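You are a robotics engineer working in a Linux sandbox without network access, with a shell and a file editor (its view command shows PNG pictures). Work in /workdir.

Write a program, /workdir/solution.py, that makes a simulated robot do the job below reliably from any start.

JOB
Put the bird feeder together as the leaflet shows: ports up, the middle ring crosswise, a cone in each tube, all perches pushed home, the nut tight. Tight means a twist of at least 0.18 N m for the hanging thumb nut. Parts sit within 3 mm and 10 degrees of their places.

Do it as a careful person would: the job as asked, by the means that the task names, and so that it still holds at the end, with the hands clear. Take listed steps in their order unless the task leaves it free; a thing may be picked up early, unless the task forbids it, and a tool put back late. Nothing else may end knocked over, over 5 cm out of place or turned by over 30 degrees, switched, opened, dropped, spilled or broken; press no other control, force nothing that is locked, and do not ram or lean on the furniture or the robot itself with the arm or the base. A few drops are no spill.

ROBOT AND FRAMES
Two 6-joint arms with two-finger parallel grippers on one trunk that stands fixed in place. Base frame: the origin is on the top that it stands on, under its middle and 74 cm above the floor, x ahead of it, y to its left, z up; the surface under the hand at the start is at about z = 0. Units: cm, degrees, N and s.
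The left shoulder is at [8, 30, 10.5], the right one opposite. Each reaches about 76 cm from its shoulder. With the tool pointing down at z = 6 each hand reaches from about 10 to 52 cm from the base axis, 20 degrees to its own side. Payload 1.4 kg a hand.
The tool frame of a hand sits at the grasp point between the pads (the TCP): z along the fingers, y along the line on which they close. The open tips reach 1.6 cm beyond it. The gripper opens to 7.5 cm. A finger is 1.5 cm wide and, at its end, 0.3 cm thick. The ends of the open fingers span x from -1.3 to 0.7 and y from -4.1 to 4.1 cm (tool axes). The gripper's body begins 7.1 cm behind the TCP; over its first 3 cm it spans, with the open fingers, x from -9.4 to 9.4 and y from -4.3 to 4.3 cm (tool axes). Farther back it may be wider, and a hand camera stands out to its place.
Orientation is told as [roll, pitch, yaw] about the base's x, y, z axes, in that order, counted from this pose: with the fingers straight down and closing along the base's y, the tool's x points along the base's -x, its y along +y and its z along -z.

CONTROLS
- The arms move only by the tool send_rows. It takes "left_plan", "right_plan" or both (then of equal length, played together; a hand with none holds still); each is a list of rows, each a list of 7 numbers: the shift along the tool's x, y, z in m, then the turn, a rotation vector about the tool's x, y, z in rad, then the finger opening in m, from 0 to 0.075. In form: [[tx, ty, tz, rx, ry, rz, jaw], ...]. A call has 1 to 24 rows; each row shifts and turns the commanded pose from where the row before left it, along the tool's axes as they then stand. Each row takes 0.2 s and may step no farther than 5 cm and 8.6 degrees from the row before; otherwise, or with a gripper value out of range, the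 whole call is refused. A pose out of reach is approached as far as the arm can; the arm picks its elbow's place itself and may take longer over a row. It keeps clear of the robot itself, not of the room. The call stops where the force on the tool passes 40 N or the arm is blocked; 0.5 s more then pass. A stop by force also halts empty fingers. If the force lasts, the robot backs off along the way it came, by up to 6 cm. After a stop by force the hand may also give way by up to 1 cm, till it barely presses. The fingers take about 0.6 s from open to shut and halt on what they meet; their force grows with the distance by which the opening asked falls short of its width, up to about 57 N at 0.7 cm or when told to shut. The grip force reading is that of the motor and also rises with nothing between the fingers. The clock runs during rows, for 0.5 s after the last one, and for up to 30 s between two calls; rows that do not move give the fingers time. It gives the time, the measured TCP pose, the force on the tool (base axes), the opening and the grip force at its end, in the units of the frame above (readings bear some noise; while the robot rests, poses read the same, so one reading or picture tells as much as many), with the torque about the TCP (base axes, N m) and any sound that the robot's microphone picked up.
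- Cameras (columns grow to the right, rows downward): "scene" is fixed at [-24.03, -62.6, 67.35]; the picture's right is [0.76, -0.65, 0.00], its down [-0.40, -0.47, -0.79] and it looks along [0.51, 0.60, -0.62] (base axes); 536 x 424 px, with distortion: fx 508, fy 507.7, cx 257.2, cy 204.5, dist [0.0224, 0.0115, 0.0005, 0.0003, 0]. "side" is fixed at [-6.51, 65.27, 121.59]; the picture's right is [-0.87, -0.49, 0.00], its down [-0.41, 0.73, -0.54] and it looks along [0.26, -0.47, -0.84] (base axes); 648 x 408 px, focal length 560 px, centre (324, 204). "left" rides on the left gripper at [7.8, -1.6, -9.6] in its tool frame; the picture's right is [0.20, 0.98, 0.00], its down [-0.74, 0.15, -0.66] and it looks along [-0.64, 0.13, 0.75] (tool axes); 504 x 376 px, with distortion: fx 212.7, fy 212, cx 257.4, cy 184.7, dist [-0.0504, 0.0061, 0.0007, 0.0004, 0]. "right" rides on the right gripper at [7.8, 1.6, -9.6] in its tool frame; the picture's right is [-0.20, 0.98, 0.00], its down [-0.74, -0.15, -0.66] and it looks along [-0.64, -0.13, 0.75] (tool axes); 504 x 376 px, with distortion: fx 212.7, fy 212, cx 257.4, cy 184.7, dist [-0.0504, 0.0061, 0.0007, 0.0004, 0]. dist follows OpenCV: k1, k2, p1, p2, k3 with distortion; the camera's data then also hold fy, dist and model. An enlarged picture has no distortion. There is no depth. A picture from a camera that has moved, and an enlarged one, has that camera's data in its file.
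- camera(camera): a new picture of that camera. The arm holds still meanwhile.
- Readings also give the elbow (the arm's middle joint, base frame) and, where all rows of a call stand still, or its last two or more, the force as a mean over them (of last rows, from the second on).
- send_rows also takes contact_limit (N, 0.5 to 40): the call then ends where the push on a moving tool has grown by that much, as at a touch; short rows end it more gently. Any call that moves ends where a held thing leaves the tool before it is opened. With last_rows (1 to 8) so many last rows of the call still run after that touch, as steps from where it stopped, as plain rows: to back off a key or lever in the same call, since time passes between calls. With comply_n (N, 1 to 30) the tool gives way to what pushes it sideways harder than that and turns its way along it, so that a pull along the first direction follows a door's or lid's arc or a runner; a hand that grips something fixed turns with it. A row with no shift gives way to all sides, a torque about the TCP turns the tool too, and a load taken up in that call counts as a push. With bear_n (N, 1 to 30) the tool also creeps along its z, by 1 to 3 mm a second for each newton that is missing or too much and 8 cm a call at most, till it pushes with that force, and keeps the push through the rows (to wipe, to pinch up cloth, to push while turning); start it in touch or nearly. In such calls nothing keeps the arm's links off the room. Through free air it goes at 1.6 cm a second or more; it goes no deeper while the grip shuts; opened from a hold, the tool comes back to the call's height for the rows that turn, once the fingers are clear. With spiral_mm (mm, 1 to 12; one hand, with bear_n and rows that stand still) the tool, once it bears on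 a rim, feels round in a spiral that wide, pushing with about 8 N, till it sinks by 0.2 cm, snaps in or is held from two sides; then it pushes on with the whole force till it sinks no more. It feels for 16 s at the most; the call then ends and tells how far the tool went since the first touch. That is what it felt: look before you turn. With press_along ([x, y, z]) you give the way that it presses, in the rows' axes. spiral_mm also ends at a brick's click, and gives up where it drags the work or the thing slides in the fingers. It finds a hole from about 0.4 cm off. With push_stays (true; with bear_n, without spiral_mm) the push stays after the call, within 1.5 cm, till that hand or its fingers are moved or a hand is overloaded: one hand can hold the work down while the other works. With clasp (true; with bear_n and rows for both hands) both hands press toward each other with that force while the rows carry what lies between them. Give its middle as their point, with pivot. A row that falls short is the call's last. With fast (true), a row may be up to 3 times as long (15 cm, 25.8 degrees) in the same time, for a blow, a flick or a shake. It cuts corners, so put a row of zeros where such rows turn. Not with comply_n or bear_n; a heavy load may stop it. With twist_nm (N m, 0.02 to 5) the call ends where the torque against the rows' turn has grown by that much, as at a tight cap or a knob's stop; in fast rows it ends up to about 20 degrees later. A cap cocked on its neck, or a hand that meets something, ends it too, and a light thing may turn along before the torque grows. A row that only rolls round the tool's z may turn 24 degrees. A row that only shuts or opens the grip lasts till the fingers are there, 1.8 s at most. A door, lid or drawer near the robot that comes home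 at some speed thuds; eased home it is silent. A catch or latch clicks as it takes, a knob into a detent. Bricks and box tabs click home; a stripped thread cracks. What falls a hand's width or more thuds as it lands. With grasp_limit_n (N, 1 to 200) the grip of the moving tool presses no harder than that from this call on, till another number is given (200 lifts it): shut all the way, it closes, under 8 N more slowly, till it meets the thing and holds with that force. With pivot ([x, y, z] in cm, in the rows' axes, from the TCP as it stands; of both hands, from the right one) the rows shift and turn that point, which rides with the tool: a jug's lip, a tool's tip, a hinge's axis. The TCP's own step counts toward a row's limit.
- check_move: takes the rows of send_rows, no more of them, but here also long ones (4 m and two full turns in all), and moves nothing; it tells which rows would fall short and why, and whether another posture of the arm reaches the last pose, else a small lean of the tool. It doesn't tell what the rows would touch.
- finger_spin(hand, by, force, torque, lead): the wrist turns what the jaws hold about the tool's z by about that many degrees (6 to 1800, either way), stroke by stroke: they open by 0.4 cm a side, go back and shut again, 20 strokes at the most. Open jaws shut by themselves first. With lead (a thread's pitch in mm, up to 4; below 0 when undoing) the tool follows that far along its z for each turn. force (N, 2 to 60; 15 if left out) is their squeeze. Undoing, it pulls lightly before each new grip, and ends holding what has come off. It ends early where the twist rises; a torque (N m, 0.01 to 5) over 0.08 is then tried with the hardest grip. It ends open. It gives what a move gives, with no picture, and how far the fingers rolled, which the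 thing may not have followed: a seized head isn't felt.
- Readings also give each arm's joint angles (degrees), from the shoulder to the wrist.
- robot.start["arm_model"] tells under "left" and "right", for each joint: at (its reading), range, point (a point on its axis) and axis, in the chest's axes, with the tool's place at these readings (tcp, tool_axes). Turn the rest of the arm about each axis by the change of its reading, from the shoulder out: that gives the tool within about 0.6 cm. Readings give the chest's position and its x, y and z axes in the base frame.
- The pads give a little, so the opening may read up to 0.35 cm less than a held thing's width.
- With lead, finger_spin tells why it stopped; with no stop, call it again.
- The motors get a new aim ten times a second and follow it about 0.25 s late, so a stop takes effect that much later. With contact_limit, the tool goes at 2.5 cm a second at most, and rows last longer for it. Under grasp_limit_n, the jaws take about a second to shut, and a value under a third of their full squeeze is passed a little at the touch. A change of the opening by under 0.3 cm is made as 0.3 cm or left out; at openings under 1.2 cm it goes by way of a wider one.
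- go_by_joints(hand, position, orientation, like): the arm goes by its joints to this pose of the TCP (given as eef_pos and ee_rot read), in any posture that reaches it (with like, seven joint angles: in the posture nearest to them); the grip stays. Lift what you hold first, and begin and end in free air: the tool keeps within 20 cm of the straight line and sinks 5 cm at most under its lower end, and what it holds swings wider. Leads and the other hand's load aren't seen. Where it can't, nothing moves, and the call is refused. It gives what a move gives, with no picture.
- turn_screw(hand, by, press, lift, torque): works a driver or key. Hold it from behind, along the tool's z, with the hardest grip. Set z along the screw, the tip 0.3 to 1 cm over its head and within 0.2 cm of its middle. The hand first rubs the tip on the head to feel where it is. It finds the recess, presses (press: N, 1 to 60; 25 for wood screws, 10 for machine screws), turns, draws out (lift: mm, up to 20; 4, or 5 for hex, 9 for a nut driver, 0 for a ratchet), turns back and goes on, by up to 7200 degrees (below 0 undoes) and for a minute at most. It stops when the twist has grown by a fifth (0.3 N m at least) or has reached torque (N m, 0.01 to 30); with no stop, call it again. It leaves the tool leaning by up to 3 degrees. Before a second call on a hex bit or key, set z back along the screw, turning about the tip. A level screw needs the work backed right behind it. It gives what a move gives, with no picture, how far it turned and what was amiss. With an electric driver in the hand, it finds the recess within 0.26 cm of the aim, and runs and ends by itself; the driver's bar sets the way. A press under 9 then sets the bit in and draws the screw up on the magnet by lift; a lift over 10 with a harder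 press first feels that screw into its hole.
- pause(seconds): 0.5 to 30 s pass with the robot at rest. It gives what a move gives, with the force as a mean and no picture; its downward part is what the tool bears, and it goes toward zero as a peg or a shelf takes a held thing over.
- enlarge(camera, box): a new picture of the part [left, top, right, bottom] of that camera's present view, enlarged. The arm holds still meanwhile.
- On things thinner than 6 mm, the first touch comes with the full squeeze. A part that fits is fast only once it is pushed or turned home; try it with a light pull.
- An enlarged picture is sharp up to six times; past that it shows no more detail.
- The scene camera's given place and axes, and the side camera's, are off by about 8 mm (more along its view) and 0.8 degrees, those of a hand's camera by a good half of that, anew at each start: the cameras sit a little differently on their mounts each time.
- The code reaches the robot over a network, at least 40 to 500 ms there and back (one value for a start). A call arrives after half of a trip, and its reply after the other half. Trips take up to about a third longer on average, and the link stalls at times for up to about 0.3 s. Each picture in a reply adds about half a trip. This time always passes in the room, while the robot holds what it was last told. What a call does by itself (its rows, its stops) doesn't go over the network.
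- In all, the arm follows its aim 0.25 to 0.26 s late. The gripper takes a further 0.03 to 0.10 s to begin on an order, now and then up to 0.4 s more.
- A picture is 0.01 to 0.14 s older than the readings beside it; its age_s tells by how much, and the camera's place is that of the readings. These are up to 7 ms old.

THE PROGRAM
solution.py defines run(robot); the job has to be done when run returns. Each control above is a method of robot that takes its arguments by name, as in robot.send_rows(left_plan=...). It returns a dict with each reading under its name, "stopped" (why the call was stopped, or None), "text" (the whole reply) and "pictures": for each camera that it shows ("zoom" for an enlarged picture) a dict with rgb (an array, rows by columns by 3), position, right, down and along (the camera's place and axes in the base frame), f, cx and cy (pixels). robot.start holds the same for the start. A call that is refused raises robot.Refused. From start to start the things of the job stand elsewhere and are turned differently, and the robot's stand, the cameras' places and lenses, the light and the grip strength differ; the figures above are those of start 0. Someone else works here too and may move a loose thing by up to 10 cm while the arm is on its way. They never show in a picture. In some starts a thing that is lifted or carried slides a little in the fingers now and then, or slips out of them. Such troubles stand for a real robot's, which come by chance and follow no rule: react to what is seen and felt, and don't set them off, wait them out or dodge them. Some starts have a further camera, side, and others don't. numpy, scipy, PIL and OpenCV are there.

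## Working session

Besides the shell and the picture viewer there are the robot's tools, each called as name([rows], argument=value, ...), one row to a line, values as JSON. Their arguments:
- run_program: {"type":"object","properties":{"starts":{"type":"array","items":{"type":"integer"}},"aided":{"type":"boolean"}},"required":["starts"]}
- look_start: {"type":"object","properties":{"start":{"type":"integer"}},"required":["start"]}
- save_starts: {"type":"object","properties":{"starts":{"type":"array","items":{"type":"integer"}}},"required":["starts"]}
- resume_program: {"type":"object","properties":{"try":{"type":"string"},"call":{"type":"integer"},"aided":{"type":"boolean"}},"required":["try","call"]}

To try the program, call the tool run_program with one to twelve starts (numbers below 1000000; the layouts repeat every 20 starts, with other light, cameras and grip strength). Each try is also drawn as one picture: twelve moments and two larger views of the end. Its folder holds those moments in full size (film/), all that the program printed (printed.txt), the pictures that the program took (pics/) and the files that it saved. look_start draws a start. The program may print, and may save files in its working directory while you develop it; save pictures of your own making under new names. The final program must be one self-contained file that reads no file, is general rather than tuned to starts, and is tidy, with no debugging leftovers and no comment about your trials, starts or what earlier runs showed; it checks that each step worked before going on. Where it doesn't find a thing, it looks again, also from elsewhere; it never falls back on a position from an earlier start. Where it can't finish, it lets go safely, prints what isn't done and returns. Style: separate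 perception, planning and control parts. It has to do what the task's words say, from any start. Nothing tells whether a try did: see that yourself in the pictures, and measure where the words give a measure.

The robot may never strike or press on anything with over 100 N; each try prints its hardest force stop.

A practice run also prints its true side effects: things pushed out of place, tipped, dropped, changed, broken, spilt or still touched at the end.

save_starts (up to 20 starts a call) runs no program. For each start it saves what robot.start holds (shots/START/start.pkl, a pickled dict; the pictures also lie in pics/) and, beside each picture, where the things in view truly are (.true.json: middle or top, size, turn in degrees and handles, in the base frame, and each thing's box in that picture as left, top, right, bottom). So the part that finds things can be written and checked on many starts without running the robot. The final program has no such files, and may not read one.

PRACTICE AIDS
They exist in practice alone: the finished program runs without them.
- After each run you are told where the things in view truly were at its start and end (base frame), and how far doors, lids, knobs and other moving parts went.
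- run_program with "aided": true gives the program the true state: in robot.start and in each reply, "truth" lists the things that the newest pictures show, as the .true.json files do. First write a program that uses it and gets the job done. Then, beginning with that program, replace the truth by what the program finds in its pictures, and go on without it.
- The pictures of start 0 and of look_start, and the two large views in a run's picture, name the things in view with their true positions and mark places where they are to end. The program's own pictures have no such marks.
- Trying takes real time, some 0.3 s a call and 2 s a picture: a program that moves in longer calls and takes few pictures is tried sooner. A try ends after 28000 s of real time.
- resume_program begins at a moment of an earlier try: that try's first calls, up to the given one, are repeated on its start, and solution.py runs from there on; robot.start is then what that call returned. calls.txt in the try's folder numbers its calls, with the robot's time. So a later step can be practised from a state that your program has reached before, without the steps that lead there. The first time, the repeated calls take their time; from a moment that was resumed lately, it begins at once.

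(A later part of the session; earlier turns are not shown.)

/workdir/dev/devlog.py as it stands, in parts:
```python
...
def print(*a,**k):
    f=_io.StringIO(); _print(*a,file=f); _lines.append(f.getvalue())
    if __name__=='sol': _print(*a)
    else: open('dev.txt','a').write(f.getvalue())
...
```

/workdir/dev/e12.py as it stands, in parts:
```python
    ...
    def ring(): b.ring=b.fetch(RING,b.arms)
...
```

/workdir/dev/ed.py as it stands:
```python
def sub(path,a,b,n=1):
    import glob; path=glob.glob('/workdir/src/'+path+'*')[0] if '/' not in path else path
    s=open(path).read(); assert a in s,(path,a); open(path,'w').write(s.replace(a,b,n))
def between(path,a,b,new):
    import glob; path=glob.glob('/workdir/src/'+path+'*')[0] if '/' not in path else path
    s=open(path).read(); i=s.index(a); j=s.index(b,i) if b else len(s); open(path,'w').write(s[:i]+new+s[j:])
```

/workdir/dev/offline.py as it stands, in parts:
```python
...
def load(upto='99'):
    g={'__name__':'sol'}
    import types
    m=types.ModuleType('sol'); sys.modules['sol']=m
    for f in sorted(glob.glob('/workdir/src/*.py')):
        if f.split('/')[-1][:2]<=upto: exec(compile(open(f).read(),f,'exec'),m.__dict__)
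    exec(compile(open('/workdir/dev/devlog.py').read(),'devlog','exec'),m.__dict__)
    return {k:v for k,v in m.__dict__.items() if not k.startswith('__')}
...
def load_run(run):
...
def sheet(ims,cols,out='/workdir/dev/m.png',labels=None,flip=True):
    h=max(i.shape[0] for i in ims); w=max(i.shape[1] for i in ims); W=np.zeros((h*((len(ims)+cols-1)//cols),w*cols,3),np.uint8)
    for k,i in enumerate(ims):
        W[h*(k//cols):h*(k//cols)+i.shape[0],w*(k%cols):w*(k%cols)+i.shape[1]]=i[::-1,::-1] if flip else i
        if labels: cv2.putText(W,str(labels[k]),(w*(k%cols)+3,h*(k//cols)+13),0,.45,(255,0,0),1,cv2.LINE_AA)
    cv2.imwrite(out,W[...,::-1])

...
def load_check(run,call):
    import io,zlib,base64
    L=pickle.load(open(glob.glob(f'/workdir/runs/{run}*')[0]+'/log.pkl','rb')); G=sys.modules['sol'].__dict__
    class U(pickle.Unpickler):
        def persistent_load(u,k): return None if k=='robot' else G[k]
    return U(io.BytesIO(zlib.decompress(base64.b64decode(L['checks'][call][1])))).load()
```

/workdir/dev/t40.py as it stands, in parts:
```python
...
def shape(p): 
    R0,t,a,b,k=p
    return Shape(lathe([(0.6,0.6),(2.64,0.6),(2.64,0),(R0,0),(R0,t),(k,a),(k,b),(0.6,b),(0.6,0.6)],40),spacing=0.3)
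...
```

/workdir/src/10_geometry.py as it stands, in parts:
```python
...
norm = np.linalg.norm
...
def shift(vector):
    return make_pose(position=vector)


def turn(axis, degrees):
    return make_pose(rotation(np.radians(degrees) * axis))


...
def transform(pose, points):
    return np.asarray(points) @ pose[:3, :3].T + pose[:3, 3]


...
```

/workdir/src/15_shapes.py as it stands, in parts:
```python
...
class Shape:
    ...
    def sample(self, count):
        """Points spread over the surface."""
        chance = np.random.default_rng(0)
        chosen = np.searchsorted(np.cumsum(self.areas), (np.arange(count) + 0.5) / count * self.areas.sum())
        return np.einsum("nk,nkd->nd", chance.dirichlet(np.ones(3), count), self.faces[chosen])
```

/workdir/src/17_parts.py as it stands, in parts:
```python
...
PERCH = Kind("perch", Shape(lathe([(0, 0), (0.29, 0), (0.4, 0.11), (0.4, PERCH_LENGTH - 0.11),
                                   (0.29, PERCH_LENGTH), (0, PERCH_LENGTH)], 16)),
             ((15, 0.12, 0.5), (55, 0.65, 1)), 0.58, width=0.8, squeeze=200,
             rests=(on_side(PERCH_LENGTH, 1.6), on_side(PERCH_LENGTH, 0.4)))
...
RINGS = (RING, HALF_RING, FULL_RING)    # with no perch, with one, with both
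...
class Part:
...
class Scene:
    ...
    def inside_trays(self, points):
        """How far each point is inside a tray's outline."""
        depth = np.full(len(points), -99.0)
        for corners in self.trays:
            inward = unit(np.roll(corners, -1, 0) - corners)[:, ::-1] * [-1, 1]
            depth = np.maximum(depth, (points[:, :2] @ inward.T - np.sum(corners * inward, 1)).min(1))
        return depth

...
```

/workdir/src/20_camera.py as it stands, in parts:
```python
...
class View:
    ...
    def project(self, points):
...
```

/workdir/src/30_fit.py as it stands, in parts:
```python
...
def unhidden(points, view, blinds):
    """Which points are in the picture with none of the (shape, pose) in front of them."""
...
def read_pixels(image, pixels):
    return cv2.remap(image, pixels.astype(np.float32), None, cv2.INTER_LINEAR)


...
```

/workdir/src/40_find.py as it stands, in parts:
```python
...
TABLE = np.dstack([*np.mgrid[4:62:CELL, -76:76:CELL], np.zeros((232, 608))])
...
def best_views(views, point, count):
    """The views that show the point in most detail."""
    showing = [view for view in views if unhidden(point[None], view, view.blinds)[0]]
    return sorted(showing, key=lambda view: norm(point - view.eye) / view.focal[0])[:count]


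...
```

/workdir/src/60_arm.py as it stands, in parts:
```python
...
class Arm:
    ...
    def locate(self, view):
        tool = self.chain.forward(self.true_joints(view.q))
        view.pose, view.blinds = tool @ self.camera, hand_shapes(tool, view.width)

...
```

run_program(starts=[61,62,63,65,68,69,72,73,76,77,78,79], aided=true)

```text
start 61: the program ran to its end; ended at 340 s after 248 calls; force stops 0; side effects: bf ring2 is still touched; picture: runs/026_start61/film.png
truly, at the start (base frame, cm): bird feeder base middle [31.0, -8.0, 12.4], turned -90.0 degrees; port ring middle [43.2, 30.2, 1.9], turned -92.0 degrees; yellow seed cone middle [42.7, 12.6, 1.7], turned -92.0 degrees; clear seed tube middle [42.9, 20.0, 2.3], turned -92.0 degrees; wooden perch middle [32.8, -36.6, 2.0], turned -96.0 degrees; wooden perch middle [31.5, -48.9, 2.0], turned -96.0 degrees; port ring middle [33.2, 30.5, 1.9], turned -92.0 degrees; yellow seed cone middle [32.7, 12.9, 1.7], turned -92.0 degrees; clear seed tube middle [32.9, 20.3, 2.3], turned -92.0 degrees; wooden perch middle [27.8, -36.1, 2.0], turned -96.0 degrees; wooden perch middle [26.5, -48.4, 2.0], turned -96.0 degrees; port ring middle [23.2, 30.8, 1.9], turned -92.0 degrees; yellow seed cone middle [22.7, 13.2, 1.7], turned -92.0 degrees; clear seed tube middle [22.9, 20.6, 2.3], turned -92.0 degrees; wooden perch middle [22.8, -35.6, 2.0], turned -96.0 degrees; wooden perch middle [21.6, -47.9, 2.0], turned -96.0 degrees
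truly, at the end (base frame, cm): bird feeder base middle [31.0, -8.0, 12.4], turned -90.0 degrees; port ring middle [43.2, 30.2, 1.9], turned -92.0 degrees; yellow seed cone middle [42.7, 12.6, 1.7], turned -92.0 degrees; clear seed tube middle [42.9, 20.0, 2.3], turned -92.0 degrees; wooden perch middle [13.8, -9.0, 16.0], turned -6.0 degrees; wooden perch middle [31.5, -48.9, 2.0], turned -96.0 degrees; port ring middle [33.2, 30.5, 1.9], turned -92.0 degrees; yellow seed cone middle [32.7, 12.9, 1.7], turned -92.0 degrees; clear seed tube middle [32.9, 20.3, 2.3], turned -92.0 degrees; wooden perch middle [27.8, -36.1, 2.0], turned -96.0 degrees; wooden perch middle [26.5, -48.4, 2.0], turned -96.0 degrees; port ring middle [18.6, -9.0, 19.7], turned 174.0 degrees; yellow seed cone middle [22.7, 13.2, 1.7], turned -92.0 degrees; clear seed tube middle [22.9, 20.6, 2.3], turned -92.0 degrees; wooden perch middle [22.8, -35.6, 2.0], turned -96.0 degrees; wooden perch middle [21.5, -47.9, 2.0], turned -96.0 degrees
== call 186 step2 t=236 real 477
 n fit_perch
    self.scene.parts.remove(perch)
    ~~~~~~~~~~~~~~~~~~~~~~~^^^^^^^
ValueError: list.remove(x): x not in list

real 727 cpu 100 calls 248 pics 99

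start 62: the program ran to its end; ended at 301 s after 256 calls; force stops 0; side effects: bf ring1 is still touched; picture: runs/026_start62/film.png
truly, at the start (base frame, cm): bird feeder base middle [26.0, -8.0, 12.4], turned -90.0 degrees; port ring middle [38.4, 31.2, 1.9], turned -88.0 degrees; yellow seed cone middle [38.9, 13.6, 1.7], turned -88.0 degrees; clear seed tube middle [38.7, 21.0, 2.3], turned -88.0 degrees; wooden perch middle [26.6, -32.3, 2.0], turned -90.0 degrees; wooden perch middle [26.6, -44.7, 2.0], turned -90.0 degrees; port ring middle [28.4, 31.0, 1.9], turned -88.0 degrees; yellow seed cone middle [28.9, 13.4, 1.7], turned -88.0 degrees; clear seed tube middle [28.7, 20.8, 2.3], turned -88.0 degrees; wooden perch middle [21.6, -32.3, 2.0], turned -90.0 degrees; wooden perch middle [21.6, -44.7, 2.0], turned -90.0 degrees; port ring middle [18.4, 30.7, 1.9], turned -88.0 degrees; yellow seed cone middle [18.9, 13.1, 1.7], turned -88.0 degrees; clear seed tube middle [18.7, 20.5, 2.3], turned -88.0 degrees; wooden perch middle [16.6, -32.3, 2.0], turned -90.0 degrees; wooden perch middle [16.6, -44.7, 2.0], turned -90.0 degrees
truly, at the end (base frame, cm): bird feeder base middle [26.0, -8.0, 12.4], turned -90.0 degrees; port ring middle [38.4, 31.2, 1.9], turned -88.0 degrees; yellow seed cone middle [38.9, 13.6, 1.7], turned -88.0 degrees; clear seed tube middle [38.7, 21.0, 2.3], turned -88.0 degrees; wooden perch middle [26.6, -32.3, 2.0], turned -90.0 degrees; wooden perch middle [26.6, -44.7, 2.0], turned -90.0 degrees; port ring middle [29.2, 27.2, 26.5], turned -93.0 degrees; yellow seed cone middle [28.9, 13.4, 1.7], turned -88.0 degrees; clear seed tube middle [28.7, 20.8, 2.3], turned -88.0 degrees; wooden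 perch middle [21.6, -32.3, 2.0], turned -90.0 degrees; wooden perch middle [21.6, -44.7, 2.0], turned -90.0 degrees; port ring middle [18.4, 30.7, 1.9], turned -88.0 degrees; yellow seed cone middle [18.9, 13.1, 1.7], turned -88.0 degrees; clear seed tube middle [18.7, 20.5, 2.3], turned -88.0 degrees; wooden perch middle [16.6, -32.3, 2.0], turned -90.0 degrees; wooden perch middle [29.4, 22.9, 30.9], turned -92.0 degrees
== call 193 step2 t=214 real 553
  fit_perch
    self.scene.parts.remove(perch)
    ~~~~~~~~~~~~~~~~~~~~~~~^^^^^^^
ValueError: list.remove(x): x not in list

real 737 cpu 100 calls 256 pics 110

start 63: the program ran to its end; ended at 349 s after 262 calls; force stops 0; side effects: bf ring1 is still touched; picture: runs/026_start63/film.png
truly, at the start (base frame, cm): bird feeder base middle [26.0, -3.0, 12.4], turned -90.0 degrees; port ring middle [38.4, 35.8, 1.9], turned -88.0 degrees; yellow seed cone middle [38.9, 18.2, 1.7], turned -88.0 degrees; clear seed tube middle [38.7, 25.6, 2.3], turned -88.0 degrees; wooden perch middle [26.6, -27.3, 2.0], turned -90.0 degrees; wooden perch middle [26.6, -39.7, 2.0], turned -90.0 degrees; port ring middle [28.5, 35.5, 1.9], turned -88.0 degrees; yellow seed cone middle [28.9, 17.9, 1.7], turned -88.0 degrees; clear seed tube middle [28.7, 25.3, 2.3], turned -88.0 degrees; wooden perch middle [21.6, -27.3, 2.0], turned -90.0 degrees; wooden perch middle [21.6, -39.7, 2.0], turned -90.0 degrees; port ring middle [18.5, 35.2, 1.9], turned -88.0 degrees; yellow seed cone middle [18.9, 17.6, 1.7], turned -88.0 degrees; clear seed tube middle [18.7, 25.0, 2.3], turned -88.0 degrees; wooden perch middle [16.6, -27.3, 2.0], turned -90.0 degrees; wooden perch middle [16.6, -39.7, 2.0], turned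 -90.0 degrees
truly, at the end (base frame, cm): bird feeder base middle [26.0, -3.0, 12.4], turned -90.0 degrees; port ring middle [38.4, 35.8, 1.9], turned -88.0 degrees; yellow seed cone middle [38.9, 18.2, 1.7], turned -88.0 degrees; clear seed tube middle [38.7, 25.6, 2.3], turned -88.0 degrees; wooden perch middle [26.6, -27.3, 2.0], turned -90.0 degrees; wooden perch middle [26.6, -39.7, 2.0], turned -90.0 degrees; port ring middle [43.2, 11.5, 9.1], turned -44.0 degrees; yellow seed cone middle [28.9, 17.9, 1.7], turned -88.0 degrees; clear seed tube middle [28.7, 25.3, 2.3], turned -88.0 degrees; wooden perch middle [21.6, -27.3, 2.0], turned -90.0 degrees; wooden perch middle [47.1, 7.5, 11.5], turned -44.0 degrees; port ring middle [18.5, 35.2, 1.9], turned -88.0 degrees; yellow seed cone middle [18.9, 17.6, 1.7], turned -88.0 degrees; clear seed tube middle [18.7, 25.0, 2.3], turned -88.0 degrees; wooden perch middle [16.6, -27.3, 2.0], turned -90.0 degrees; wooden perch middle [16.6, -39.7, 2.0], turned -90.0 degrees
== call 171 step2 t=210 real 548
  fit_perch
    self.scene.parts.remove(perch)
    ~~~~~~~~~~~~~~~~~~~~~~~^^^^^^^
ValueError: list.remove(x): x not in list

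real 826 cpu 116 calls 262 pics 104

start 65: the program ran to its end; ended at 305 s after 239 calls; force stops 0; side effects: bf ring1 is still touched; picture: runs/026_start65/film.png
truly, at the start (base frame, cm): bird feeder base middle [26.0, -3.0, 12.4], turned -90.0 degrees; port ring middle [39.5, 34.7, 1.9], turned -90.0 degrees; yellow seed cone middle [39.5, 17.1, 1.7], turned -90.0 degrees; clear seed tube middle [39.5, 24.5, 2.3], turned -90.0 degrees; wooden perch middle [26.6, -27.3, 2.0], turned -90.0 degrees; wooden perch middle [26.6, -39.7, 2.0], turned -90.0 degrees; port ring middle [29.5, 34.7, 1.9], turned -90.0 degrees; yellow seed cone middle [29.5, 17.1, 1.7], turned -90.0 degrees; clear seed tube middle [29.5, 24.5, 2.3], turned -90.0 degrees; wooden perch middle [21.6, -27.3, 2.0], turned -90.0 degrees; wooden perch middle [21.6, -39.7, 2.0], turned -90.0 degrees; port ring middle [19.5, 34.7, 1.9], turned -90.0 degrees; yellow seed cone middle [19.5, 17.1, 1.7], turned -90.0 degrees; clear seed tube middle [19.5, 24.5, 2.3], turned -90.0 degrees; wooden perch middle [16.6, -27.3, 2.0], turned -90.0 degrees; wooden perch middle [16.6, -39.7, 2.0], turned -90.0 degrees
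truly, at the end (base frame, cm): bird feeder base middle [26.0, -3.0, 12.4], turned -90.0 degrees; port ring middle [39.5, 34.7, 1.9], turned -90.0 degrees; yellow seed cone middle [39.5, 17.1, 1.7], turned -90.0 degrees; clear seed tube middle [39.5, 24.5, 2.3], turned -90.0 degrees; wooden perch middle [26.5, -27.3, 2.0], turned -90.0 degrees; wooden perch middle [45.7, -12.8, 18.0], turned -17.0 degrees; port ring middle [42.5, -11.4, 13.1], turned -15.0 degrees; yellow seed cone middle [29.5, 17.1, 1.7], turned -90.0 degrees; clear seed tube middle [29.5, 24.5, 2.3], turned -90.0 degrees; wooden perch middle [21.5, -27.3, 2.0], turned -90.0 degrees; wooden perch middle [21.5, -39.7, 2.0], turned -90.0 degrees; port ring middle [19.5, 34.7, 1.9], turned -90.0 degrees; yellow seed cone middle [19.5, 17.1, 1.7], turned -90.0 degrees; clear seed tube middle [19.5, 24.5, 2.3], turned -90.0 degrees; wooden perch middle [16.5, -27.3, 2.0], turned -90.0 degrees; wooden perch middle [16.5, -39.7, 2.0], turned -90.0 degrees
== call 182 step2 t=227 real 574
  fit_perch
    self.scene.parts.remove(perch)
    ~~~~~~~~~~~~~~~~~~~~~~~^^^^^^^
ValueError: list.remove(x): x not in list

real 723 cpu 100 calls 239 pics 100

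start 68: the program ran to its end; ended at 379 s after 297 calls; force stops 0; side effects: bf ring1 is still touched; picture: runs/026_start68/film.png
truly, at the start (base frame, cm): bird feeder base middle [26.0, -3.0, 12.4], turned -90.0 degrees; port ring middle [39.5, 34.7, 1.9], turned -90.0 degrees; yellow seed cone middle [39.5, 17.1, 1.7], turned -90.0 degrees; clear seed tube middle [39.5, 24.5, 2.3], turned -90.0 degrees; wooden perch middle [27.9, -31.7, 2.0], turned -94.0 degrees; wooden perch middle [27.0, -44.0, 2.0], turned -94.0 degrees; port ring middle [29.5, 34.7, 1.9], turned -90.0 degrees; yellow seed cone middle [29.5, 17.1, 1.7], turned -90.0 degrees; clear seed tube middle [29.5, 24.5, 2.3], turned -90.0 degrees; wooden perch middle [22.9, -31.3, 2.0], turned -94.0 degrees; wooden perch middle [22.0, -43.7, 2.0], turned -94.0 degrees; port ring middle [19.5, 34.7, 1.9], turned -90.0 degrees; yellow seed cone middle [19.5, 17.1, 1.7], turned -90.0 degrees; clear seed tube middle [19.5, 24.5, 2.3], turned -90.0 degrees; wooden perch middle [17.9, -30.9, 2.0], turned -94.0 degrees; wooden perch middle [17.0, -43.3, 2.0], turned -94.0 degrees
truly, at the end (base frame, cm): bird feeder base middle [19.1, -3.7, 12.4], turned -91.0 degrees; port ring middle [39.5, 34.7, 1.9], turned -90.0 degrees; yellow seed cone middle [39.5, 17.1, 1.7], turned -90.0 degrees; clear seed tube middle [39.5, 24.5, 2.3], turned -90.0 degrees; wooden perch middle [17.8, 13.2, 18.9], turned -160.0 degrees; wooden perch middle [27.0, -44.0, 2.0], turned -94.0 degrees; port ring middle [12.1, 11.6, 17.5], turned 20.0 degrees; yellow seed cone middle [29.5, 17.1, 1.7], turned -90.0 degrees; clear seed tube middle [29.5, 24.5, 2.3], turned -90.0 degrees; wooden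 perch middle [22.9, -31.3, 2.0], turned -94.0 degrees; wooden perch middle [22.0, -43.7, 2.0], turned -94.0 degrees; port ring middle [19.5, 34.7, 1.9], turned -90.0 degrees; yellow seed cone middle [19.5, 17.1, 1.7], turned -90.0 degrees; clear seed tube middle [19.5, 24.5, 2.3], turned -90.0 degrees; wooden perch middle [17.9, -30.9, 2.0], turned -94.0 degrees; wooden perch middle [17.0, -43.3, 2.0], turned -94.0 degrees
== call 231 step2 t=284 real 638
!! 52 the base has been moved
  fit_perch
    self.scene.parts.remove(perch)
    ~~~~~~~~~~~~~~~~~~~~~~~^^^^^^^
ValueError: list.remove(x): x not in list

real 820 cpu 126 calls 297 pics 120

start 69: the program ran to its end; ended at 430 s after 257 calls; force stops 0; side effects: bf ring2 is still touched; picture: runs/026_start69/film.png
truly, at the start (base frame, cm): bird feeder base middle [31.0, -8.0, 12.4], turned -90.0 degrees; port ring middle [42.0, 31.2, 1.9], turned -90.0 degrees; yellow seed cone middle [42.2, 13.6, 1.7], turned -90.0 degrees; clear seed tube middle [42.1, 21.0, 2.3], turned -90.0 degrees; wooden perch middle [31.0, -34.6, 2.0], turned -95.0 degrees; wooden perch middle [30.0, -47.0, 2.0], turned -95.0 degrees; port ring middle [32.0, 31.1, 1.9], turned -90.0 degrees; yellow seed cone middle [32.2, 13.5, 1.7], turned -90.0 degrees; clear seed tube middle [32.1, 20.9, 2.3], turned -90.0 degrees; wooden perch middle [26.1, -34.2, 2.0], turned -95.0 degrees; wooden perch middle [25.0, -46.6, 2.0], turned -95.0 degrees; port ring middle [22.0, 31.0, 1.9], turned -90.0 degrees; yellow seed cone middle [22.2, 13.4, 1.7], turned -90.0 degrees; clear seed tube middle [22.1, 20.8, 2.3], turned -90.0 degrees; wooden perch middle [21.1, -33.8, 2.0], turned -95.0 degrees; wooden perch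 middle [20.1, -46.2, 2.0], turned -95.0 degrees
truly, at the end (base frame, cm): bird feeder base middle [31.0, -8.0, 12.4], turned -90.0 degrees; port ring middle [42.0, 31.2, 1.9], turned -90.0 degrees; yellow seed cone middle [42.2, 13.6, 1.7], turned -90.0 degrees; clear seed tube middle [42.1, 21.0, 2.3], turned -90.0 degrees; wooden perch middle [31.0, -34.6, 2.0], turned -95.0 degrees; wooden perch middle [30.0, -47.0, 2.0], turned -95.0 degrees; port ring middle [32.0, 31.1, 1.9], turned -90.0 degrees; yellow seed cone middle [32.2, 13.5, 1.7], turned -90.0 degrees; clear seed tube middle [32.1, 20.9, 2.3], turned -90.0 degrees; wooden perch middle [26.0, -34.2, 2.0], turned -95.0 degrees; wooden perch middle [25.0, -46.6, 2.0], turned -95.0 degrees; port ring middle [36.0, 11.9, 10.8], turned 176.0 degrees; yellow seed cone middle [22.2, 13.4, 1.7], turned -90.0 degrees; clear seed tube middle [22.1, 20.8, 2.3], turned -90.0 degrees; wooden perch middle [21.0, -33.8, 2.0], turned -95.0 degrees; wooden perch middle [30.0, 11.9, 10.9], turned 176.0 degrees
== call 193 step2 t=315 real 626
  fit_perch
    self.scene.parts.remove(perch)
    ~~~~~~~~~~~~~~~~~~~~~~~^^^^^^^
ValueError: list.remove(x): x not in list

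real 826 cpu 100 calls 257 pics 105

start 72: the program ran to its end; ended at 312 s after 240 calls; force stops 0; side effects: bf ring2 is still touched; picture: runs/026_start72/film.png
truly, at the start (base frame, cm): bird feeder base middle [31.0, -8.0, 12.4], turned -90.0 degrees; port ring middle [42.7, 30.7, 1.9], turned -91.0 degrees; yellow seed cone middle [42.5, 13.1, 1.7], turned -91.0 degrees; clear seed tube middle [42.6, 20.5, 2.3], turned -91.0 degrees; wooden perch middle [31.6, -32.3, 2.0], turned -90.0 degrees; wooden perch middle [31.6, -44.7, 2.0], turned -90.0 degrees; port ring middle [32.7, 30.8, 1.9], turned -91.0 degrees; yellow seed cone middle [32.5, 13.2, 1.7], turned -91.0 degrees; clear seed tube middle [32.6, 20.6, 2.3], turned -91.0 degrees; wooden perch middle [26.6, -32.3, 2.0], turned -90.0 degrees; wooden perch middle [26.6, -44.7, 2.0], turned -90.0 degrees; port ring middle [22.7, 31.0, 1.9], turned -91.0 degrees; yellow seed cone middle [22.5, 13.4, 1.7], turned -91.0 degrees; clear seed tube middle [22.6, 20.8, 2.3], turned -91.0 degrees; wooden perch middle [21.6, -32.3, 2.0], turned -90.0 degrees; wooden perch middle [21.6, -44.7, 2.0], turned -90.0 degrees
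truly, at the end (base frame, cm): bird feeder base middle [31.0, -8.0, 12.4], turned -90.0 degrees; port ring middle [42.7, 30.7, 1.9], turned -91.0 degrees; yellow seed cone middle [42.5, 13.1, 1.7], turned -91.0 degrees; clear seed tube middle [42.6, 20.5, 2.3], turned -91.0 degrees; wooden perch middle [31.5, -32.3, 2.0], turned -90.0 degrees; wooden perch middle [31.5, -44.7, 2.0], turned -90.0 degrees; port ring middle [32.7, 30.8, 1.9], turned -91.0 degrees; yellow seed cone middle [32.5, 13.2, 1.7], turned -91.0 degrees; clear seed tube middle [32.6, 20.6, 2.3], turned -91.0 degrees; wooden perch middle [26.5, -32.3, 2.0], turned -90.0 degrees; wooden perch middle [26.5, -44.7, 2.0], turned -90.0 degrees; port ring middle [30.7, 14.0, 10.5], turned -179.0 degrees; yellow seed cone middle [22.5, 13.4, 1.7], turned -91.0 degrees; clear seed tube middle [22.6, 20.8, 2.3], turned -91.0 degrees; wooden perch middle [21.5, -32.3, 2.0], turned -90.0 degrees; wooden perch middle [24.7, 13.7, 10.0], turned -179.0 degrees
== call 170 step2 t=208 real 412
 in fit_perch
    self.scene.parts.remove(perch)
    ~~~~~~~~~~~~~~~~~~~~~~~^^^^^^^
ValueError: list.remove(x): x not in list

real 694 cpu 95 calls 240 pics 96

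start 73: the program ran to its end; ended at 350 s after 254 calls; force stops 0; side effects: bf ring1 is still touched; picture: runs/026_start73/film.png
truly, at the start (base frame, cm): bird feeder base middle [31.0, 22.0, 12.4], turned -90.0 degrees; port ring middle [42.7, 59.7, 1.9], turned -91.0 degrees; yellow seed cone middle [42.6, 42.1, 1.7], turned -91.0 degrees; clear seed tube middle [42.6, 49.5, 2.3], turned -91.0 degrees; wooden perch middle [31.0, -4.8, 2.0], turned -93.0 degrees; wooden perch middle [30.4, -17.2, 2.0], turned -93.0 degrees; port ring middle [32.7, 59.8, 1.9], turned -91.0 degrees; yellow seed cone middle [32.6, 42.2, 1.7], turned -91.0 degrees; clear seed tube middle [32.6, 49.6, 2.3], turned -91.0 degrees; wooden perch middle [26.0, -4.6, 2.0], turned -93.0 degrees; wooden perch middle [25.4, -16.9, 2.0], turned -93.0 degrees; port ring middle [22.7, 59.9, 1.9], turned -91.0 degrees; yellow seed cone middle [22.6, 42.3, 1.7], turned -91.0 degrees; clear seed tube middle [22.6, 49.7, 2.3], turned -91.0 degrees; wooden perch middle [21.0, -4.3, 2.0], turned -93.0 degrees; wooden perch middle [20.4, -16.7, 2.0], turned -93.0 degrees
truly, at the end (base frame, cm): bird feeder base middle [31.0, 22.0, 12.4], turned -90.0 degrees; port ring middle [42.7, 59.7, 1.9], turned -91.0 degrees; yellow seed cone middle [42.6, 42.1, 1.7], turned -91.0 degrees; clear seed tube middle [42.6, 49.5, 2.3], turned -91.0 degrees; wooden perch middle [31.0, -4.8, 2.0], turned -93.0 degrees; wooden perch middle [30.4, -17.2, 2.0], turned -93.0 degrees; port ring middle [34.9, -5.2, 10.3], turned 145.0 degrees; yellow seed cone middle [32.6, 42.2, 1.7], turned -91.0 degrees; clear seed tube middle [32.6, 49.6, 2.3], turned -91.0 degrees; wooden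 perch middle [26.0, -4.6, 2.0], turned -93.0 degrees; wooden perch middle [25.4, -16.9, 2.0], turned -93.0 degrees; port ring middle [22.7, 59.9, 1.9], turned -91.0 degrees; yellow seed cone middle [22.6, 42.3, 1.7], turned -91.0 degrees; clear seed tube middle [22.6, 49.7, 2.3], turned -91.0 degrees; wooden perch middle [29.9, -2.3, 8.5], turned -34.0 degrees; wooden perch middle [20.4, -16.7, 2.0], turned -93.0 degrees
== call 177 step2 t=238 real 497
  fit_perch
    self.scene.parts.remove(perch)
    ~~~~~~~~~~~~~~~~~~~~~~~^^^^^^^
ValueError: list.remove(x): x not in list

real 741 cpu 102 calls 254 pics 101

start 76: the program ran to its end; ended at 306 s after 230 calls; force stops 0; side effects: bf ring2 is still touched; picture: runs/026_start76/film.png
truly, at the start (base frame, cm): bird feeder base middle [31.0, -3.0, 12.4], turned -90.0 degrees; port ring middle [44.5, 34.7, 1.9], turned -90.0 degrees; yellow seed cone middle [44.5, 17.1, 1.7], turned -90.0 degrees; clear seed tube middle [44.5, 24.5, 2.3], turned -90.0 degrees; wooden perch middle [31.6, -27.3, 2.0], turned -90.0 degrees; wooden perch middle [31.6, -39.7, 2.0], turned -90.0 degrees; port ring middle [34.5, 34.7, 1.9], turned -90.0 degrees; yellow seed cone middle [34.5, 17.1, 1.7], turned -90.0 degrees; clear seed tube middle [34.5, 24.5, 2.3], turned -90.0 degrees; wooden perch middle [26.6, -27.3, 2.0], turned -90.0 degrees; wooden perch middle [26.6, -39.7, 2.0], turned -90.0 degrees; port ring middle [24.5, 34.7, 1.9], turned -90.0 degrees; yellow seed cone middle [24.5, 17.1, 1.7], turned -90.0 degrees; clear seed tube middle [24.5, 24.5, 2.3], turned -90.0 degrees; wooden perch middle [21.6, -27.3, 2.0], turned -90.0 degrees; wooden perch middle [21.6, -39.7, 2.0], turned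 -90.0 degrees
truly, at the end (base frame, cm): bird feeder base middle [31.0, -3.0, 12.4], turned -90.0 degrees; port ring middle [44.5, 34.7, 1.9], turned -90.0 degrees; yellow seed cone middle [44.5, 17.1, 1.7], turned -90.0 degrees; clear seed tube middle [44.5, 24.5, 2.3], turned -90.0 degrees; wooden perch middle [31.6, -27.3, 2.0], turned -90.0 degrees; wooden perch middle [31.6, -39.7, 2.0], turned -90.0 degrees; port ring middle [34.5, 34.7, 1.9], turned -90.0 degrees; yellow seed cone middle [34.5, 17.1, 1.7], turned -90.0 degrees; clear seed tube middle [34.5, 24.5, 2.3], turned -90.0 degrees; wooden perch middle [34.2, 13.1, 26.5], turned -69.0 degrees; wooden perch middle [26.6, -39.7, 2.0], turned -90.0 degrees; port ring middle [33.1, 16.1, 21.4], turned -67.0 degrees; yellow seed cone middle [24.5, 17.1, 1.7], turned -90.0 degrees; clear seed tube middle [24.5, 24.5, 2.3], turned -90.0 degrees; wooden perch middle [21.6, -27.3, 2.0], turned -90.0 degrees; wooden perch middle [21.6, -39.7, 2.0], turned -90.0 degrees
== call 174 step2 t=222 real 689
 n fit_perch
    self.scene.parts.remove(perch)
    ~~~~~~~~~~~~~~~~~~~~~~~^^^^^^^
ValueError: list.remove(x): x not in list

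real 838 cpu 149 calls 230 pics 93

start 77: the program ran to its end; ended at 576 s after 462 calls; force stops 0; side effects: bf ring1 is still touched; picture: runs/026_start77/film.png
truly, at the start (base frame, cm): bird feeder base middle [31.0, -8.0, 12.4], turned -90.0 degrees; port ring middle [42.4, 30.8, 1.9], turned -89.0 degrees; yellow seed cone middle [42.8, 13.2, 1.7], turned -89.0 degrees; clear seed tube middle [42.7, 20.6, 2.3], turned -89.0 degrees; wooden perch middle [32.9, -36.8, 2.0], turned -89.0 degrees; wooden perch middle [33.2, -49.2, 2.0], turned -89.0 degrees; port ring middle [32.5, 30.6, 1.9], turned -89.0 degrees; yellow seed cone middle [32.8, 13.0, 1.7], turned -89.0 degrees; clear seed tube middle [32.7, 20.4, 2.3], turned -89.0 degrees; wooden perch middle [27.9, -37.0, 2.0], turned -89.0 degrees; wooden perch middle [28.2, -49.4, 2.0], turned -89.0 degrees; port ring middle [22.5, 30.4, 1.9], turned -89.0 degrees; yellow seed cone middle [22.8, 12.8, 1.7], turned -89.0 degrees; clear seed tube middle [22.7, 20.2, 2.3], turned -89.0 degrees; wooden perch middle [22.9, -37.1, 2.0], turned -89.0 degrees; wooden perch middle [23.2, -49.5, 2.0], turned -89.0 degrees
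truly, at the end (base frame, cm): bird feeder base middle [31.0, -8.0, 12.4], turned -90.0 degrees; port ring middle [42.5, 30.8, 1.9], turned -89.0 degrees; yellow seed cone middle [42.8, 13.2, 1.7], turned -89.0 degrees; clear seed tube middle [42.7, 20.6, 2.3], turned -89.0 degrees; wooden perch middle [32.9, -36.8, 2.0], turned -89.0 degrees; wooden perch middle [33.2, -49.2, 2.0], turned -89.0 degrees; port ring middle [18.2, -6.1, 17.2], turned -175.0 degrees; yellow seed cone middle [32.8, 13.0, 1.7], turned -89.0 degrees; clear seed tube middle [32.7, 20.4, 2.3], turned -89.0 degrees; wooden perch middle [27.9, -37.0, 2.0], turned -89.0 degrees; wooden perch middle [12.3, -7.0, 18.2], turned -177.0 degrees; port ring middle [44.0, 2.1, 1.5], turned -135.0 degrees; yellow seed cone middle [22.8, 12.8, 1.7], turned -89.0 degrees; clear seed tube middle [22.7, 20.2, 2.3], turned -89.0 degrees; wooden perch middle [22.9, -37.1, 2.0], turned -89.0 degrees; wooden perch middle [26.0, -17.9, 0.4], turned 158.0 degrees
== call 209 trouble t=266 real 649
!! 209 the right arm was stopped: stopped in row 5 (right hand): the held thing left the tool; the commanded p
 fit_perch
    self.scene.parts.remove(perch)
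    ~~~~~~~~~~~~~~~~~~~~~~~^^^^^^^
ValueError: list.remove(x): x not in list

real 1090 cpu 170 calls 462 pics 180

start 78: the program ran to its end; ended at 407 s after 295 calls; force stops 0; side effects: bf ring0 is still touched; picture: runs/026_start78/film.png
truly, at the start (base frame, cm): bird feeder base middle [26.0, -3.0, 12.4], turned -90.0 degrees; port ring middle [39.5, 34.7, 1.9], turned -90.0 degrees; yellow seed cone middle [39.5, 17.1, 1.7], turned -90.0 degrees; clear seed tube middle [39.5, 24.5, 2.3], turned -90.0 degrees; wooden perch middle [26.6, -27.3, 2.0], turned -90.0 degrees; wooden perch middle [26.6, -39.7, 2.0], turned -90.0 degrees; port ring middle [29.5, 34.7, 1.9], turned -90.0 degrees; yellow seed cone middle [29.5, 17.1, 1.7], turned -90.0 degrees; clear seed tube middle [29.5, 24.5, 2.3], turned -90.0 degrees; wooden perch middle [21.6, -27.3, 2.0], turned -90.0 degrees; wooden perch middle [21.6, -39.7, 2.0], turned -90.0 degrees; port ring middle [19.5, 34.7, 1.9], turned -90.0 degrees; yellow seed cone middle [19.5, 17.1, 1.7], turned -90.0 degrees; clear seed tube middle [19.5, 24.5, 2.3], turned -90.0 degrees; wooden perch middle [16.6, -27.3, 2.0], turned -90.0 degrees; wooden perch middle [16.6, -39.7, 2.0], turned -90.0 degrees
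truly, at the end (base frame, cm): bird feeder base middle [26.0, -3.0, 12.4], turned -90.0 degrees; port ring middle [35.5, 22.6, 12.1], turned 175.0 degrees; yellow seed cone middle [39.5, 17.1, 1.7], turned -90.0 degrees; clear seed tube middle [39.5, 24.5, 2.3], turned -90.0 degrees; wooden perch middle [26.7, -27.3, 2.0], turned -90.0 degrees; wooden perch middle [26.6, -39.7, 2.0], turned -90.0 degrees; port ring middle [29.5, 33.6, 1.9], turned -132.0 degrees; yellow seed cone middle [29.5, 17.1, 1.7], turned -90.0 degrees; clear seed tube middle [29.5, 24.5, 2.3], turned -90.0 degrees; wooden perch middle [29.6, 22.8, 10.8], turned -4.0 degrees; wooden perch middle [21.6, -39.7, 2.0], turned -90.0 degrees; port ring middle [19.5, 34.7, 1.9], turned -90.0 degrees; yellow seed cone middle [19.5, 17.1, 1.7], turned -90.0 degrees; clear seed tube middle [19.5, 24.5, 2.3], turned -90.0 degrees; wooden perch middle [16.6, -27.3, 2.0], turned -90.0 degrees; wooden perch middle [16.6, -39.7, 2.0], turned -90.0 degrees
== call 192 trouble t=257 real 634
!! 192 no free way for the left arm
  fit_perch
    self.scene.parts.remove(perch)
    ~~~~~~~~~~~~~~~~~~~~~~~^^^^^^^
ValueError: list.remove(x): x not in list

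real 882 cpu 123 calls 295 pics 123

start 79: the program ran to its end; ended at 511 s after 385 calls; force stops 0; side effects: bf ring1 is still touched; picture: runs/026_start79/film.png
truly, at the start (base frame, cm): bird feeder base middle [26.0, -3.0, 12.4], turned -90.0 degrees; port ring middle [39.1, 35.5, 1.9], turned -91.0 degrees; yellow seed cone middle [39.0, 17.9, 1.7], turned -91.0 degrees; clear seed tube middle [39.0, 25.3, 2.3], turned -91.0 degrees; wooden perch middle [26.6, -27.3, 2.0], turned -90.0 degrees; wooden perch middle [26.6, -39.7, 2.0], turned -90.0 degrees; port ring middle [29.1, 35.6, 1.9], turned -91.0 degrees; yellow seed cone middle [29.0, 18.0, 1.7], turned -91.0 degrees; clear seed tube middle [29.0, 25.4, 2.3], turned -91.0 degrees; wooden perch middle [21.6, -27.3, 2.0], turned -90.0 degrees; wooden perch middle [21.6, -39.7, 2.0], turned -90.0 degrees; port ring middle [19.1, 35.7, 1.9], turned -91.0 degrees; yellow seed cone middle [19.0, 18.1, 1.7], turned -91.0 degrees; clear seed tube middle [19.0, 25.5, 2.3], turned -91.0 degrees; wooden perch middle [16.6, -27.3, 2.0], turned -90.0 degrees; wooden perch middle [16.6, -39.7, 2.0], turned -90.0 degrees
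truly, at the end (base frame, cm): bird feeder base middle [21.9, 5.6, 12.4], turned -90.0 degrees; port ring middle [39.1, 35.5, 1.9], turned -91.0 degrees; yellow seed cone middle [39.0, 17.9, 1.7], turned -91.0 degrees; clear seed tube middle [39.0, 25.3, 2.3], turned -91.0 degrees; wooden perch middle [26.5, -27.3, 2.0], turned -90.0 degrees; wooden perch middle [26.5, -39.7, 2.0], turned -90.0 degrees; port ring middle [44.0, -2.6, 9.2], turned -22.0 degrees; yellow seed cone middle [29.0, 18.0, 1.7], turned -91.0 degrees; clear seed tube middle [29.0, 25.4, 2.3], turned -91.0 degrees; wooden perch middle [21.5, -27.3, 2.0], turned -90.0 degrees; wooden perch middle [21.5, -39.7, 2.0], turned -90.0 degrees; port ring middle [19.2, 35.7, 1.9], turned -91.0 degrees; yellow seed cone middle [19.0, 18.1, 1.7], turned -91.0 degrees; clear seed tube middle [19.0, 25.5, 2.3], turned -91.0 degrees; wooden perch middle [46.8, -4.2, 14.3], turned 157.0 degrees; wooden perch middle [16.5, -39.7, 2.0], turned -90.0 degrees
== call 208 step2 t=277 real 639
!! 37 the base has been moved
  fit_perch
    self.scene.parts.remove(perch)
    ~~~~~~~~~~~~~~~~~~~~~~~^^^^^^^
ValueError: list.remove(x): x not in list

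real 973 cpu 164 calls 385 pics 147
```

```bash
cd /workdir/dev; PYTHONPATH=. python3 - <<'E'
from ed import *
sub('80','''        self.scene.parts.remove(perch)
        ring.kind = RINGS[RINGS.index(ring.kind) + 1]
''','')
E
cd ..; sed -n '/step2/,/trouble/p' runs/026_start78/dev.txt | cut -c1-170; echo; grep -v -E "climb|relate|^   \[|^    " runs/026_start79/dev.txt | cut -c1-190 | head -60; grep -h -E "align|depth|width" runs/026*/dev.txt | tr -s ' ' | tr '\n' ';' | cut -c1-3000
```

```text
== call 168 step2 t=218 real 518
   lying ring [ 0.12 -0.08  0.15 -0.03 -0.02  0.26] 0.64/0.91
   held ring [-0.04 -0.03 -0.02  0.28 -0.37  0.09] 0.65/0.87 5.65
   lying perch [-0.01 -0.05  0.02  0.01  0.    0.3 ] 0.96/0.72
   held perch [ 0.08  0.01 -0.07  0.26 -0.04 -0.09] 0.86/0.40 0.68
   climb meeting [ 0.42 -0.02  0.4   0.84] [ 33. -26.  12.  38.  90. -71.  10.]
   climb sidestep [1.73 1.71 1.68 1.69] [-0. -0. -0. -0. -0. -0.]
!! 192 no free way for the left arm
== call 192 trouble t=257 real 634

dish 0.7544053
   align scene 0.5 [-1.75  1.    0.  ]
   align side 0.53 [-1.5   0.25  0.  ]
!! 37 the base has been moved
== call 37 trouble t=34 real 51
   align scene 0.49 [0.25 0.5  0.  ]
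   align side 0.55 [0.25 0.5  0.  ]
cal 162 0.049 [0.06 0.01 0.02 0.02 0.04 0.03] 
dish 0.7938106
  base [21.43  5.87 -0.02] 0.53
leaflet 1692 1659 [51.34 -1.2   0.  ] [0.51 0.01 0.86] -16.877670457460546 20.789528465566047
  seek roof 0.85/0.79(38.0 -27.9 1.92)
  seek ring 0.57/0.88(18.6 35.6 1.80) 0.54/0.86(38.6 35.7 1.79) 0.53/0.76(28.6 35.7 1.83)
   perch? 0.04 0.0
   perch? 0.02 0.29
   perch? 0.07 0.0
   perch? 0.01 0.17
   perch? 0.03 0.05
   perch? 0.1 0.13
  seek cone 0.78/0.59(18.5 18.2 1.61) 0.77/0.51(28.4 18.1 1.48) 0.73/0.53(38.5 18.1 1.49)
  seek perch 0.41/0.67(33.3 -18.4 1.62) 0.38/0.70(17.7 -16.6 1.25) 0.37/0.70(9.2 7.3 1.66) 0.38/0.65(33.5 56.1 1.12) 0.29/0.62(10.6 -44.9 1.63) 0.30/0.51(60.8 51.0 1.52) 0.40/0.14(12.8 25.3 
  seek nut 0.55/0.23(36.4 -37.9 1.73) 0.17/0.13(37.5 72.4 1.29) 0.14/0.14(45.3 71.8 1.26)
  seek washer 0.75/0.64(37.2 -44.4 0.66) 0.31/0.53(21.2 -76.6 0.31) 0.30/0.25(26.9 -63.8 0.27)
  seek tube 0.57/1.00(28.5 25.5 2.15) 0.52/1.00(38.6 25.5 2.01) 0.50/1.00(18.5 25.5 2.22) 0.22/1.00(24.4 -39.4 2.51) 0.15/1.00(27.6 13.1 1.90)
  seek perch 0.40/0.76(33.3 -17.1 0.42) 0.37/0.70(9.2 7.3 1.66) 0.37/0.60(17.2 -16.9 0.41) 0.29/0.62(10.6 -44.9 1.63) 0.30/0.46(36.7 55.4 0.43) 0.49/0.00(12.4 24.3 0.28) 0.34/0.29(61.9 52.5 
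level [-0.38 -0.06] 0.08 [ 0.07 -0.13 -0.02  0.1   0.08 -0.02 -0.09 -0.01  0.15 -0.02 -0.01 -0.08 -0.01]
   lost ['perch', 'perch', 'perch', 'perch', 'perch', 'perch']
   align scene 0.43 [ 1. -1.  0.]
   align side 0.6 [ 1.25 -0.75  0.  ]
== call 178 step1 t=215 real 577
   stack [-0.03 -0.04 -0.08 -0.09  0.29  0.01] 0.55
   yaw [21.32  5.82 -0.08] 0.55 [(-44, 0.45), (0, 0.65), (1, 0.66), (1, 0.66), (1, 0.66), (23, 0.42)]
== call 208 step2 t=277 real 639
   lying roof [ 0.05  0.04 -0.17 -0.12  0.14 -1.  ] 0.85/0.76
   lying ring [-0.06  0.14 -0.04 -0.12  0.01 -0.2 ] 0.54/0.89
   lying ring [-0.02 -0.13  0.04 -0.    0.01  0.07] 0.56/0.89
   lying ring [ 0.01  0.06  0.07 -0.02 -0.03 -0.36] 0.54/0.87
   lying cone [-0.14  0.01 -0.2  -0.01 -0.01  0.06] 0.77/0.52
   lying cone [ 0.02  0.05 -0.07 -0.02 -0.03 -0.78] 0.75/0.51
   lying cone [-0.02 -0.01 -0.16  0.05  0.06  0.14] 0.78/0.57
   lying nut [ 0.04 -0.01  0.11 -0.01 -0.    0.09] 0.59/0.36
   lying washer [ 0.06  0.05  0.01  0.05  0.07 -1.5 ] 0.81/0.61
   lying tube [-0.03  0.02  0.01 -0.12 -0.02  3.66] 0.53/1.00
   lying tube [ 0.    0.   -0.12 -0.2   0.37  1.52] 0.52/1.00
   lying tube [-0.04  0.07 -0.1  -0.27  0.09 -1.77] 0.54/1.00
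  seek perch 0.86/0.41(16.5 -27.4 2.06) 0.43/0.83(33.2 -17.3 1.41) 0.36/0.80(29.2 52.3 1.62) 0.40/0.61(33.6 11.0 1.80) 0.40/0.61(30.4 11.7 1.51) 0.53/0.33(30.3 -56.2 1.64) 0.24/0.61(10.1 -17
  seek perch 0.43/0.83(33.2 -17.3 1.41) 0.45/0.63(30.3 11.5 0.33) 0.53/0.33(30.3 -56.2 1.64) 0.40/0.52(33.3 11.3 0.28) 0.37/0.46(10.8 -17.0 0.38) 0.39/0.33(41.2 -62.9 0.44) 0.17/0.00(42.8 -6
   lost ['perch', 'perch', 'perch', 'perch', 'perch']
   lying ring [ 0.05  0.11 -0.01  0.03 -0.03  1.11] 0.64/0.91
   held ring [-0.03  0.09 -0.05  0.13 -0.14  0.31] 0.64/0.93 5.66
   lying perch [ 0.    0.04  0.15 -0.02  0.    0.3 ] 0.95/0.67
   held perch [-0.02 -0.03 -0.08  0.35  0.47 -0.55] 0.86/0.32 0.67
   held ring [ 0.01  0.   -0.    0.01 -0.08  0.2 ] 0.62/0.29 5.62
   rel [-0.16 -0.22  1.44] [0.77 0.09]
   rel [ 0.01  0.03 -0.31] [-0.88  0.1 ]
   depth 0.65 0.42 [-0.   -0.   -1.48]
Traceback (most recent call last):
  File "solution.py", line 2716, in run
  File "solution.py", line 2734, in main
  File "solution.py", line 2634, in persist
 align scene 0.48 [ 0.25 -0.75 0. ]; align side 0.46 [-0.75 0. 0. ]; align scene 0.17 [-5.25 -4.25 0. ]; align side 0.51 [0.25 1. 0. ]; depth 0.66 0.33 [ 0. 0. -1.44]; align scene 0.35 [ 0. -0.5 0. ]; align side 0.66 [-1.5 -0.5 0. ]; align scene 0.36 [ 0.75 -0.5 0. ]; align side 0.68 [ 0.75 -0.25 0. ]; depth 0.54 0.31 [ 0.04 0.01 -1.4 ]; align scene 0.29 [ 0.75 -0.75 0. ]; align side 0.5 [ 0.5 -1.25 0. ]; align scene 0.32 [1.25 1.75 0. ]; align side 0.5 [1. 1.25 0. ]; depth 0.64 0.41 [ 0.1 -0.02 -1.04]; depth 0.64 0.43 [-0.02 0. -1.44]; align scene 0.3 [ 0.75 -2. 0. ]; align side 0.47 [-0.25 1.25 0. ]; align scene 0.12 [-1.25 -1. 0. ]; align side 0.55 [-0.75 -1.25 0. ]; depth 0.63 0.36 [-0. -0. -1.44]; align scene 0.42 [ 0.25 -0.25 0. ]; align side 0.7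 [-0.25 0. 0. ]; align scene 0.44 [-0.25 -0.5 0. ]; align side 0.62 [-0.25 -0.5 0. ]; align scene 0.25 [-0.25 0.5 0. ]; align side 0.65 [0. 0.5 0. ]; depth 0.66 0.36 [ 0. 0. -1.44]; align scene 0.39 [-1.5 0.75 0. ]; align side 0.54 [ 1.25 -0.25 0. ]; align scene 0.39 [-1.25 0.25 0. ]; align side 0.53 [-1.5 0.5 0. ]; depth 0.64 0.37 [ 0.02 -0.01 -1.44]; align scene 0.23 [-0.5 -1.5 0. ]; align side 0.46 [-0.5 -1.5 0. ]; align scene 0.48 [-0.5 1. 0. ]; align side 0.53 [0.25 2.5 0. ]; depth 0.57 0.39 [-0. 0. -1.44]; align scene 0.46 [-0.25 0.5 0. ]; align side 0.67 [0.75 0.5 0. ]; align scene 0.46 [ 0.5 -0.5 0. ]; align side 0.7 [ 0.5 -0.25 0. ]; depth 0.61 0.31 [-0. -0. -1.44]; align scene 0.16 [1.5 1.75 0. ]; align side 0.41 [0.5 0.25 0. ]; align scene 0.26 [0.75 1. 0. ]; align side 0.5 [-1. -0.75 0. ]; depth 0.59 0.46 [-0.01 -0.01 -1.44]; align scene 0.27 [-2. 0.25 0. ]; align side 0.49 [0.75 0.75 0. ]; align scene 0.5 [ 1.5 -2. 0. ]; align side 0.46 [ 1.5 -2. 0. ]; depth 0.58 0.43 [ 0.01 -0.01 -1.4 ]; align scene 0.4 [-0.5 -1. 0. ]; align side 0.65 [0.25 0.5 0. ]; align scene 0.2 [-0.75 -0.25 0. ]; align side 0.64 [-0.25 0.25 0. ]; depth 0.64 0.36 [-0.02 0. -1.44]; align scene 0.5 [-1.75 1. 0. ]; align side 0.53 [-1.5 0.25 0. ]; align scene 0.49 [0.25 0.5 0. ]; align side 0.55 [0.25 0.5 0. ]; align scene 0.43 [ 1. -1. 0.]; align side 0.6 [ 1.25 -0.75 0. ]; depth 0.65 0.42 [-0. -0. -1.48];
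```

```bash
cd /workdir/dev; cat > t48.py <<'E'
"colours of parts per start and camera"
from offline import *
def survey_of(run):
    L=load_run(run); V=L['views']; c=min(c for c,(l,_) in L['checks'].items() if l=='step1'); c0=max([8]+[k for k in L['checks'] if k<c])
    vs=[v for v in V if v.h!='fixed' and v.focal[0]<260 and c0<v.call<=c]
    job=load_check(run,c)
    for v in vs: [a for a in job.arms if a.name==v.hand][0].locate(v)
    return L,job,vs
if __name__=='__main__':
  out={}; ims=[]
  for run in sorted(glob.glob('../runs/02[56]_*')):
    run=run.split('/')[-1]; L,job,vs=survey_of(run); sc=job.scene
    if run.endswith('79'): sc.parts+=[Part(PERCH,shift((x,y,.4))@turn(Z,90)@PERCH.rests[0]) for x in(16.5,21.5,26.5) for y in (-27.4,-39.8)]
    floor=TABLE[::6,::6].reshape(-1,3)+.4*Z; wood=floor[(sc.inside_trays(floor)<-2)&(sc.inside_trays(floor)>-15)&(floor[:,0]<48)&(floor[:,0]>15)]; floor=floor[sc.inside_trays(floor)>1]
    for h in('left','right'):
        d={}
        for v in vs:
            if v.hand!=h: continue
            sm=cv2.GaussianBlur(np.float32(v.rgb/255),(0,0),1)
            def add(k,P,bl=()):
                P=P[norm(P-v.eye,axis=1)<40]; P=P[unhidden(P,v,[*v.blinds,*bl])]
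                if len(P): d.setdefault(k,[]).append(read_pixels(sm,v.project(P)[None])[0])
            add('tray',floor); add('wood',wood)
            for p in sc.parts:
                P=transform(p.place,p.kind.shape.sample(200)); add(p.kind.name,P,[(p.kind.shape,p.place)])
        out[run[-2:],h]={k:np.concatenate(x) for k,x in d.items()}; out[run[-2:],h]['per']=np.array([np.median(x,0) for x in d['tray'] if len(x)>50])
    if run[-2:] in('79','78','48','51'): ims.append(best_views(vs,np.array([22,-33,1.]),1)[0].rgb)
  pickle.dump(out,open('/tmp/col.pkl','wb')); sheet(ims,4)
E
python3 t48.py; python3 - <<'E'
import pickle,numpy as np,cv2
np.set_printoptions(precision=2,suppress=True,linewidth=200)
o=pickle.load(open('/tmp/col.pkl','rb'))
H=lambda c:cv2.cvtColor(np.float32(c).reshape(1,-1,3),cv2.COLOR_RGB2HSV)[0]
for (s,h),d in o.items():
    if h=='right': print(s,np.median(d['tray'],0),'wood',np.median(d['wood'],0),'perch',np.median(H(d['perch']),0),'vsd',d['per'][:,1].std().round(2))
E
```

```text
Traceback (most recent call last):
  File "/workdir/dev/t48.py", line 26, in <module>
    out[run[-2:],h]={k:np.concatenate(x) for k,x in d.items()}; out[run[-2:],h]['per']=np.array([np.median(x,0) for x in d['tray'] if len(x)>50])
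                                                                                                                         ~^^^^^^^^
KeyError: 'tray'
Traceback (most recent call last):
  File "<stdin>", line 3, in <module>
FileNotFoundError: [Errno 2] No such file or directory: '/tmp/col.pkl'
```

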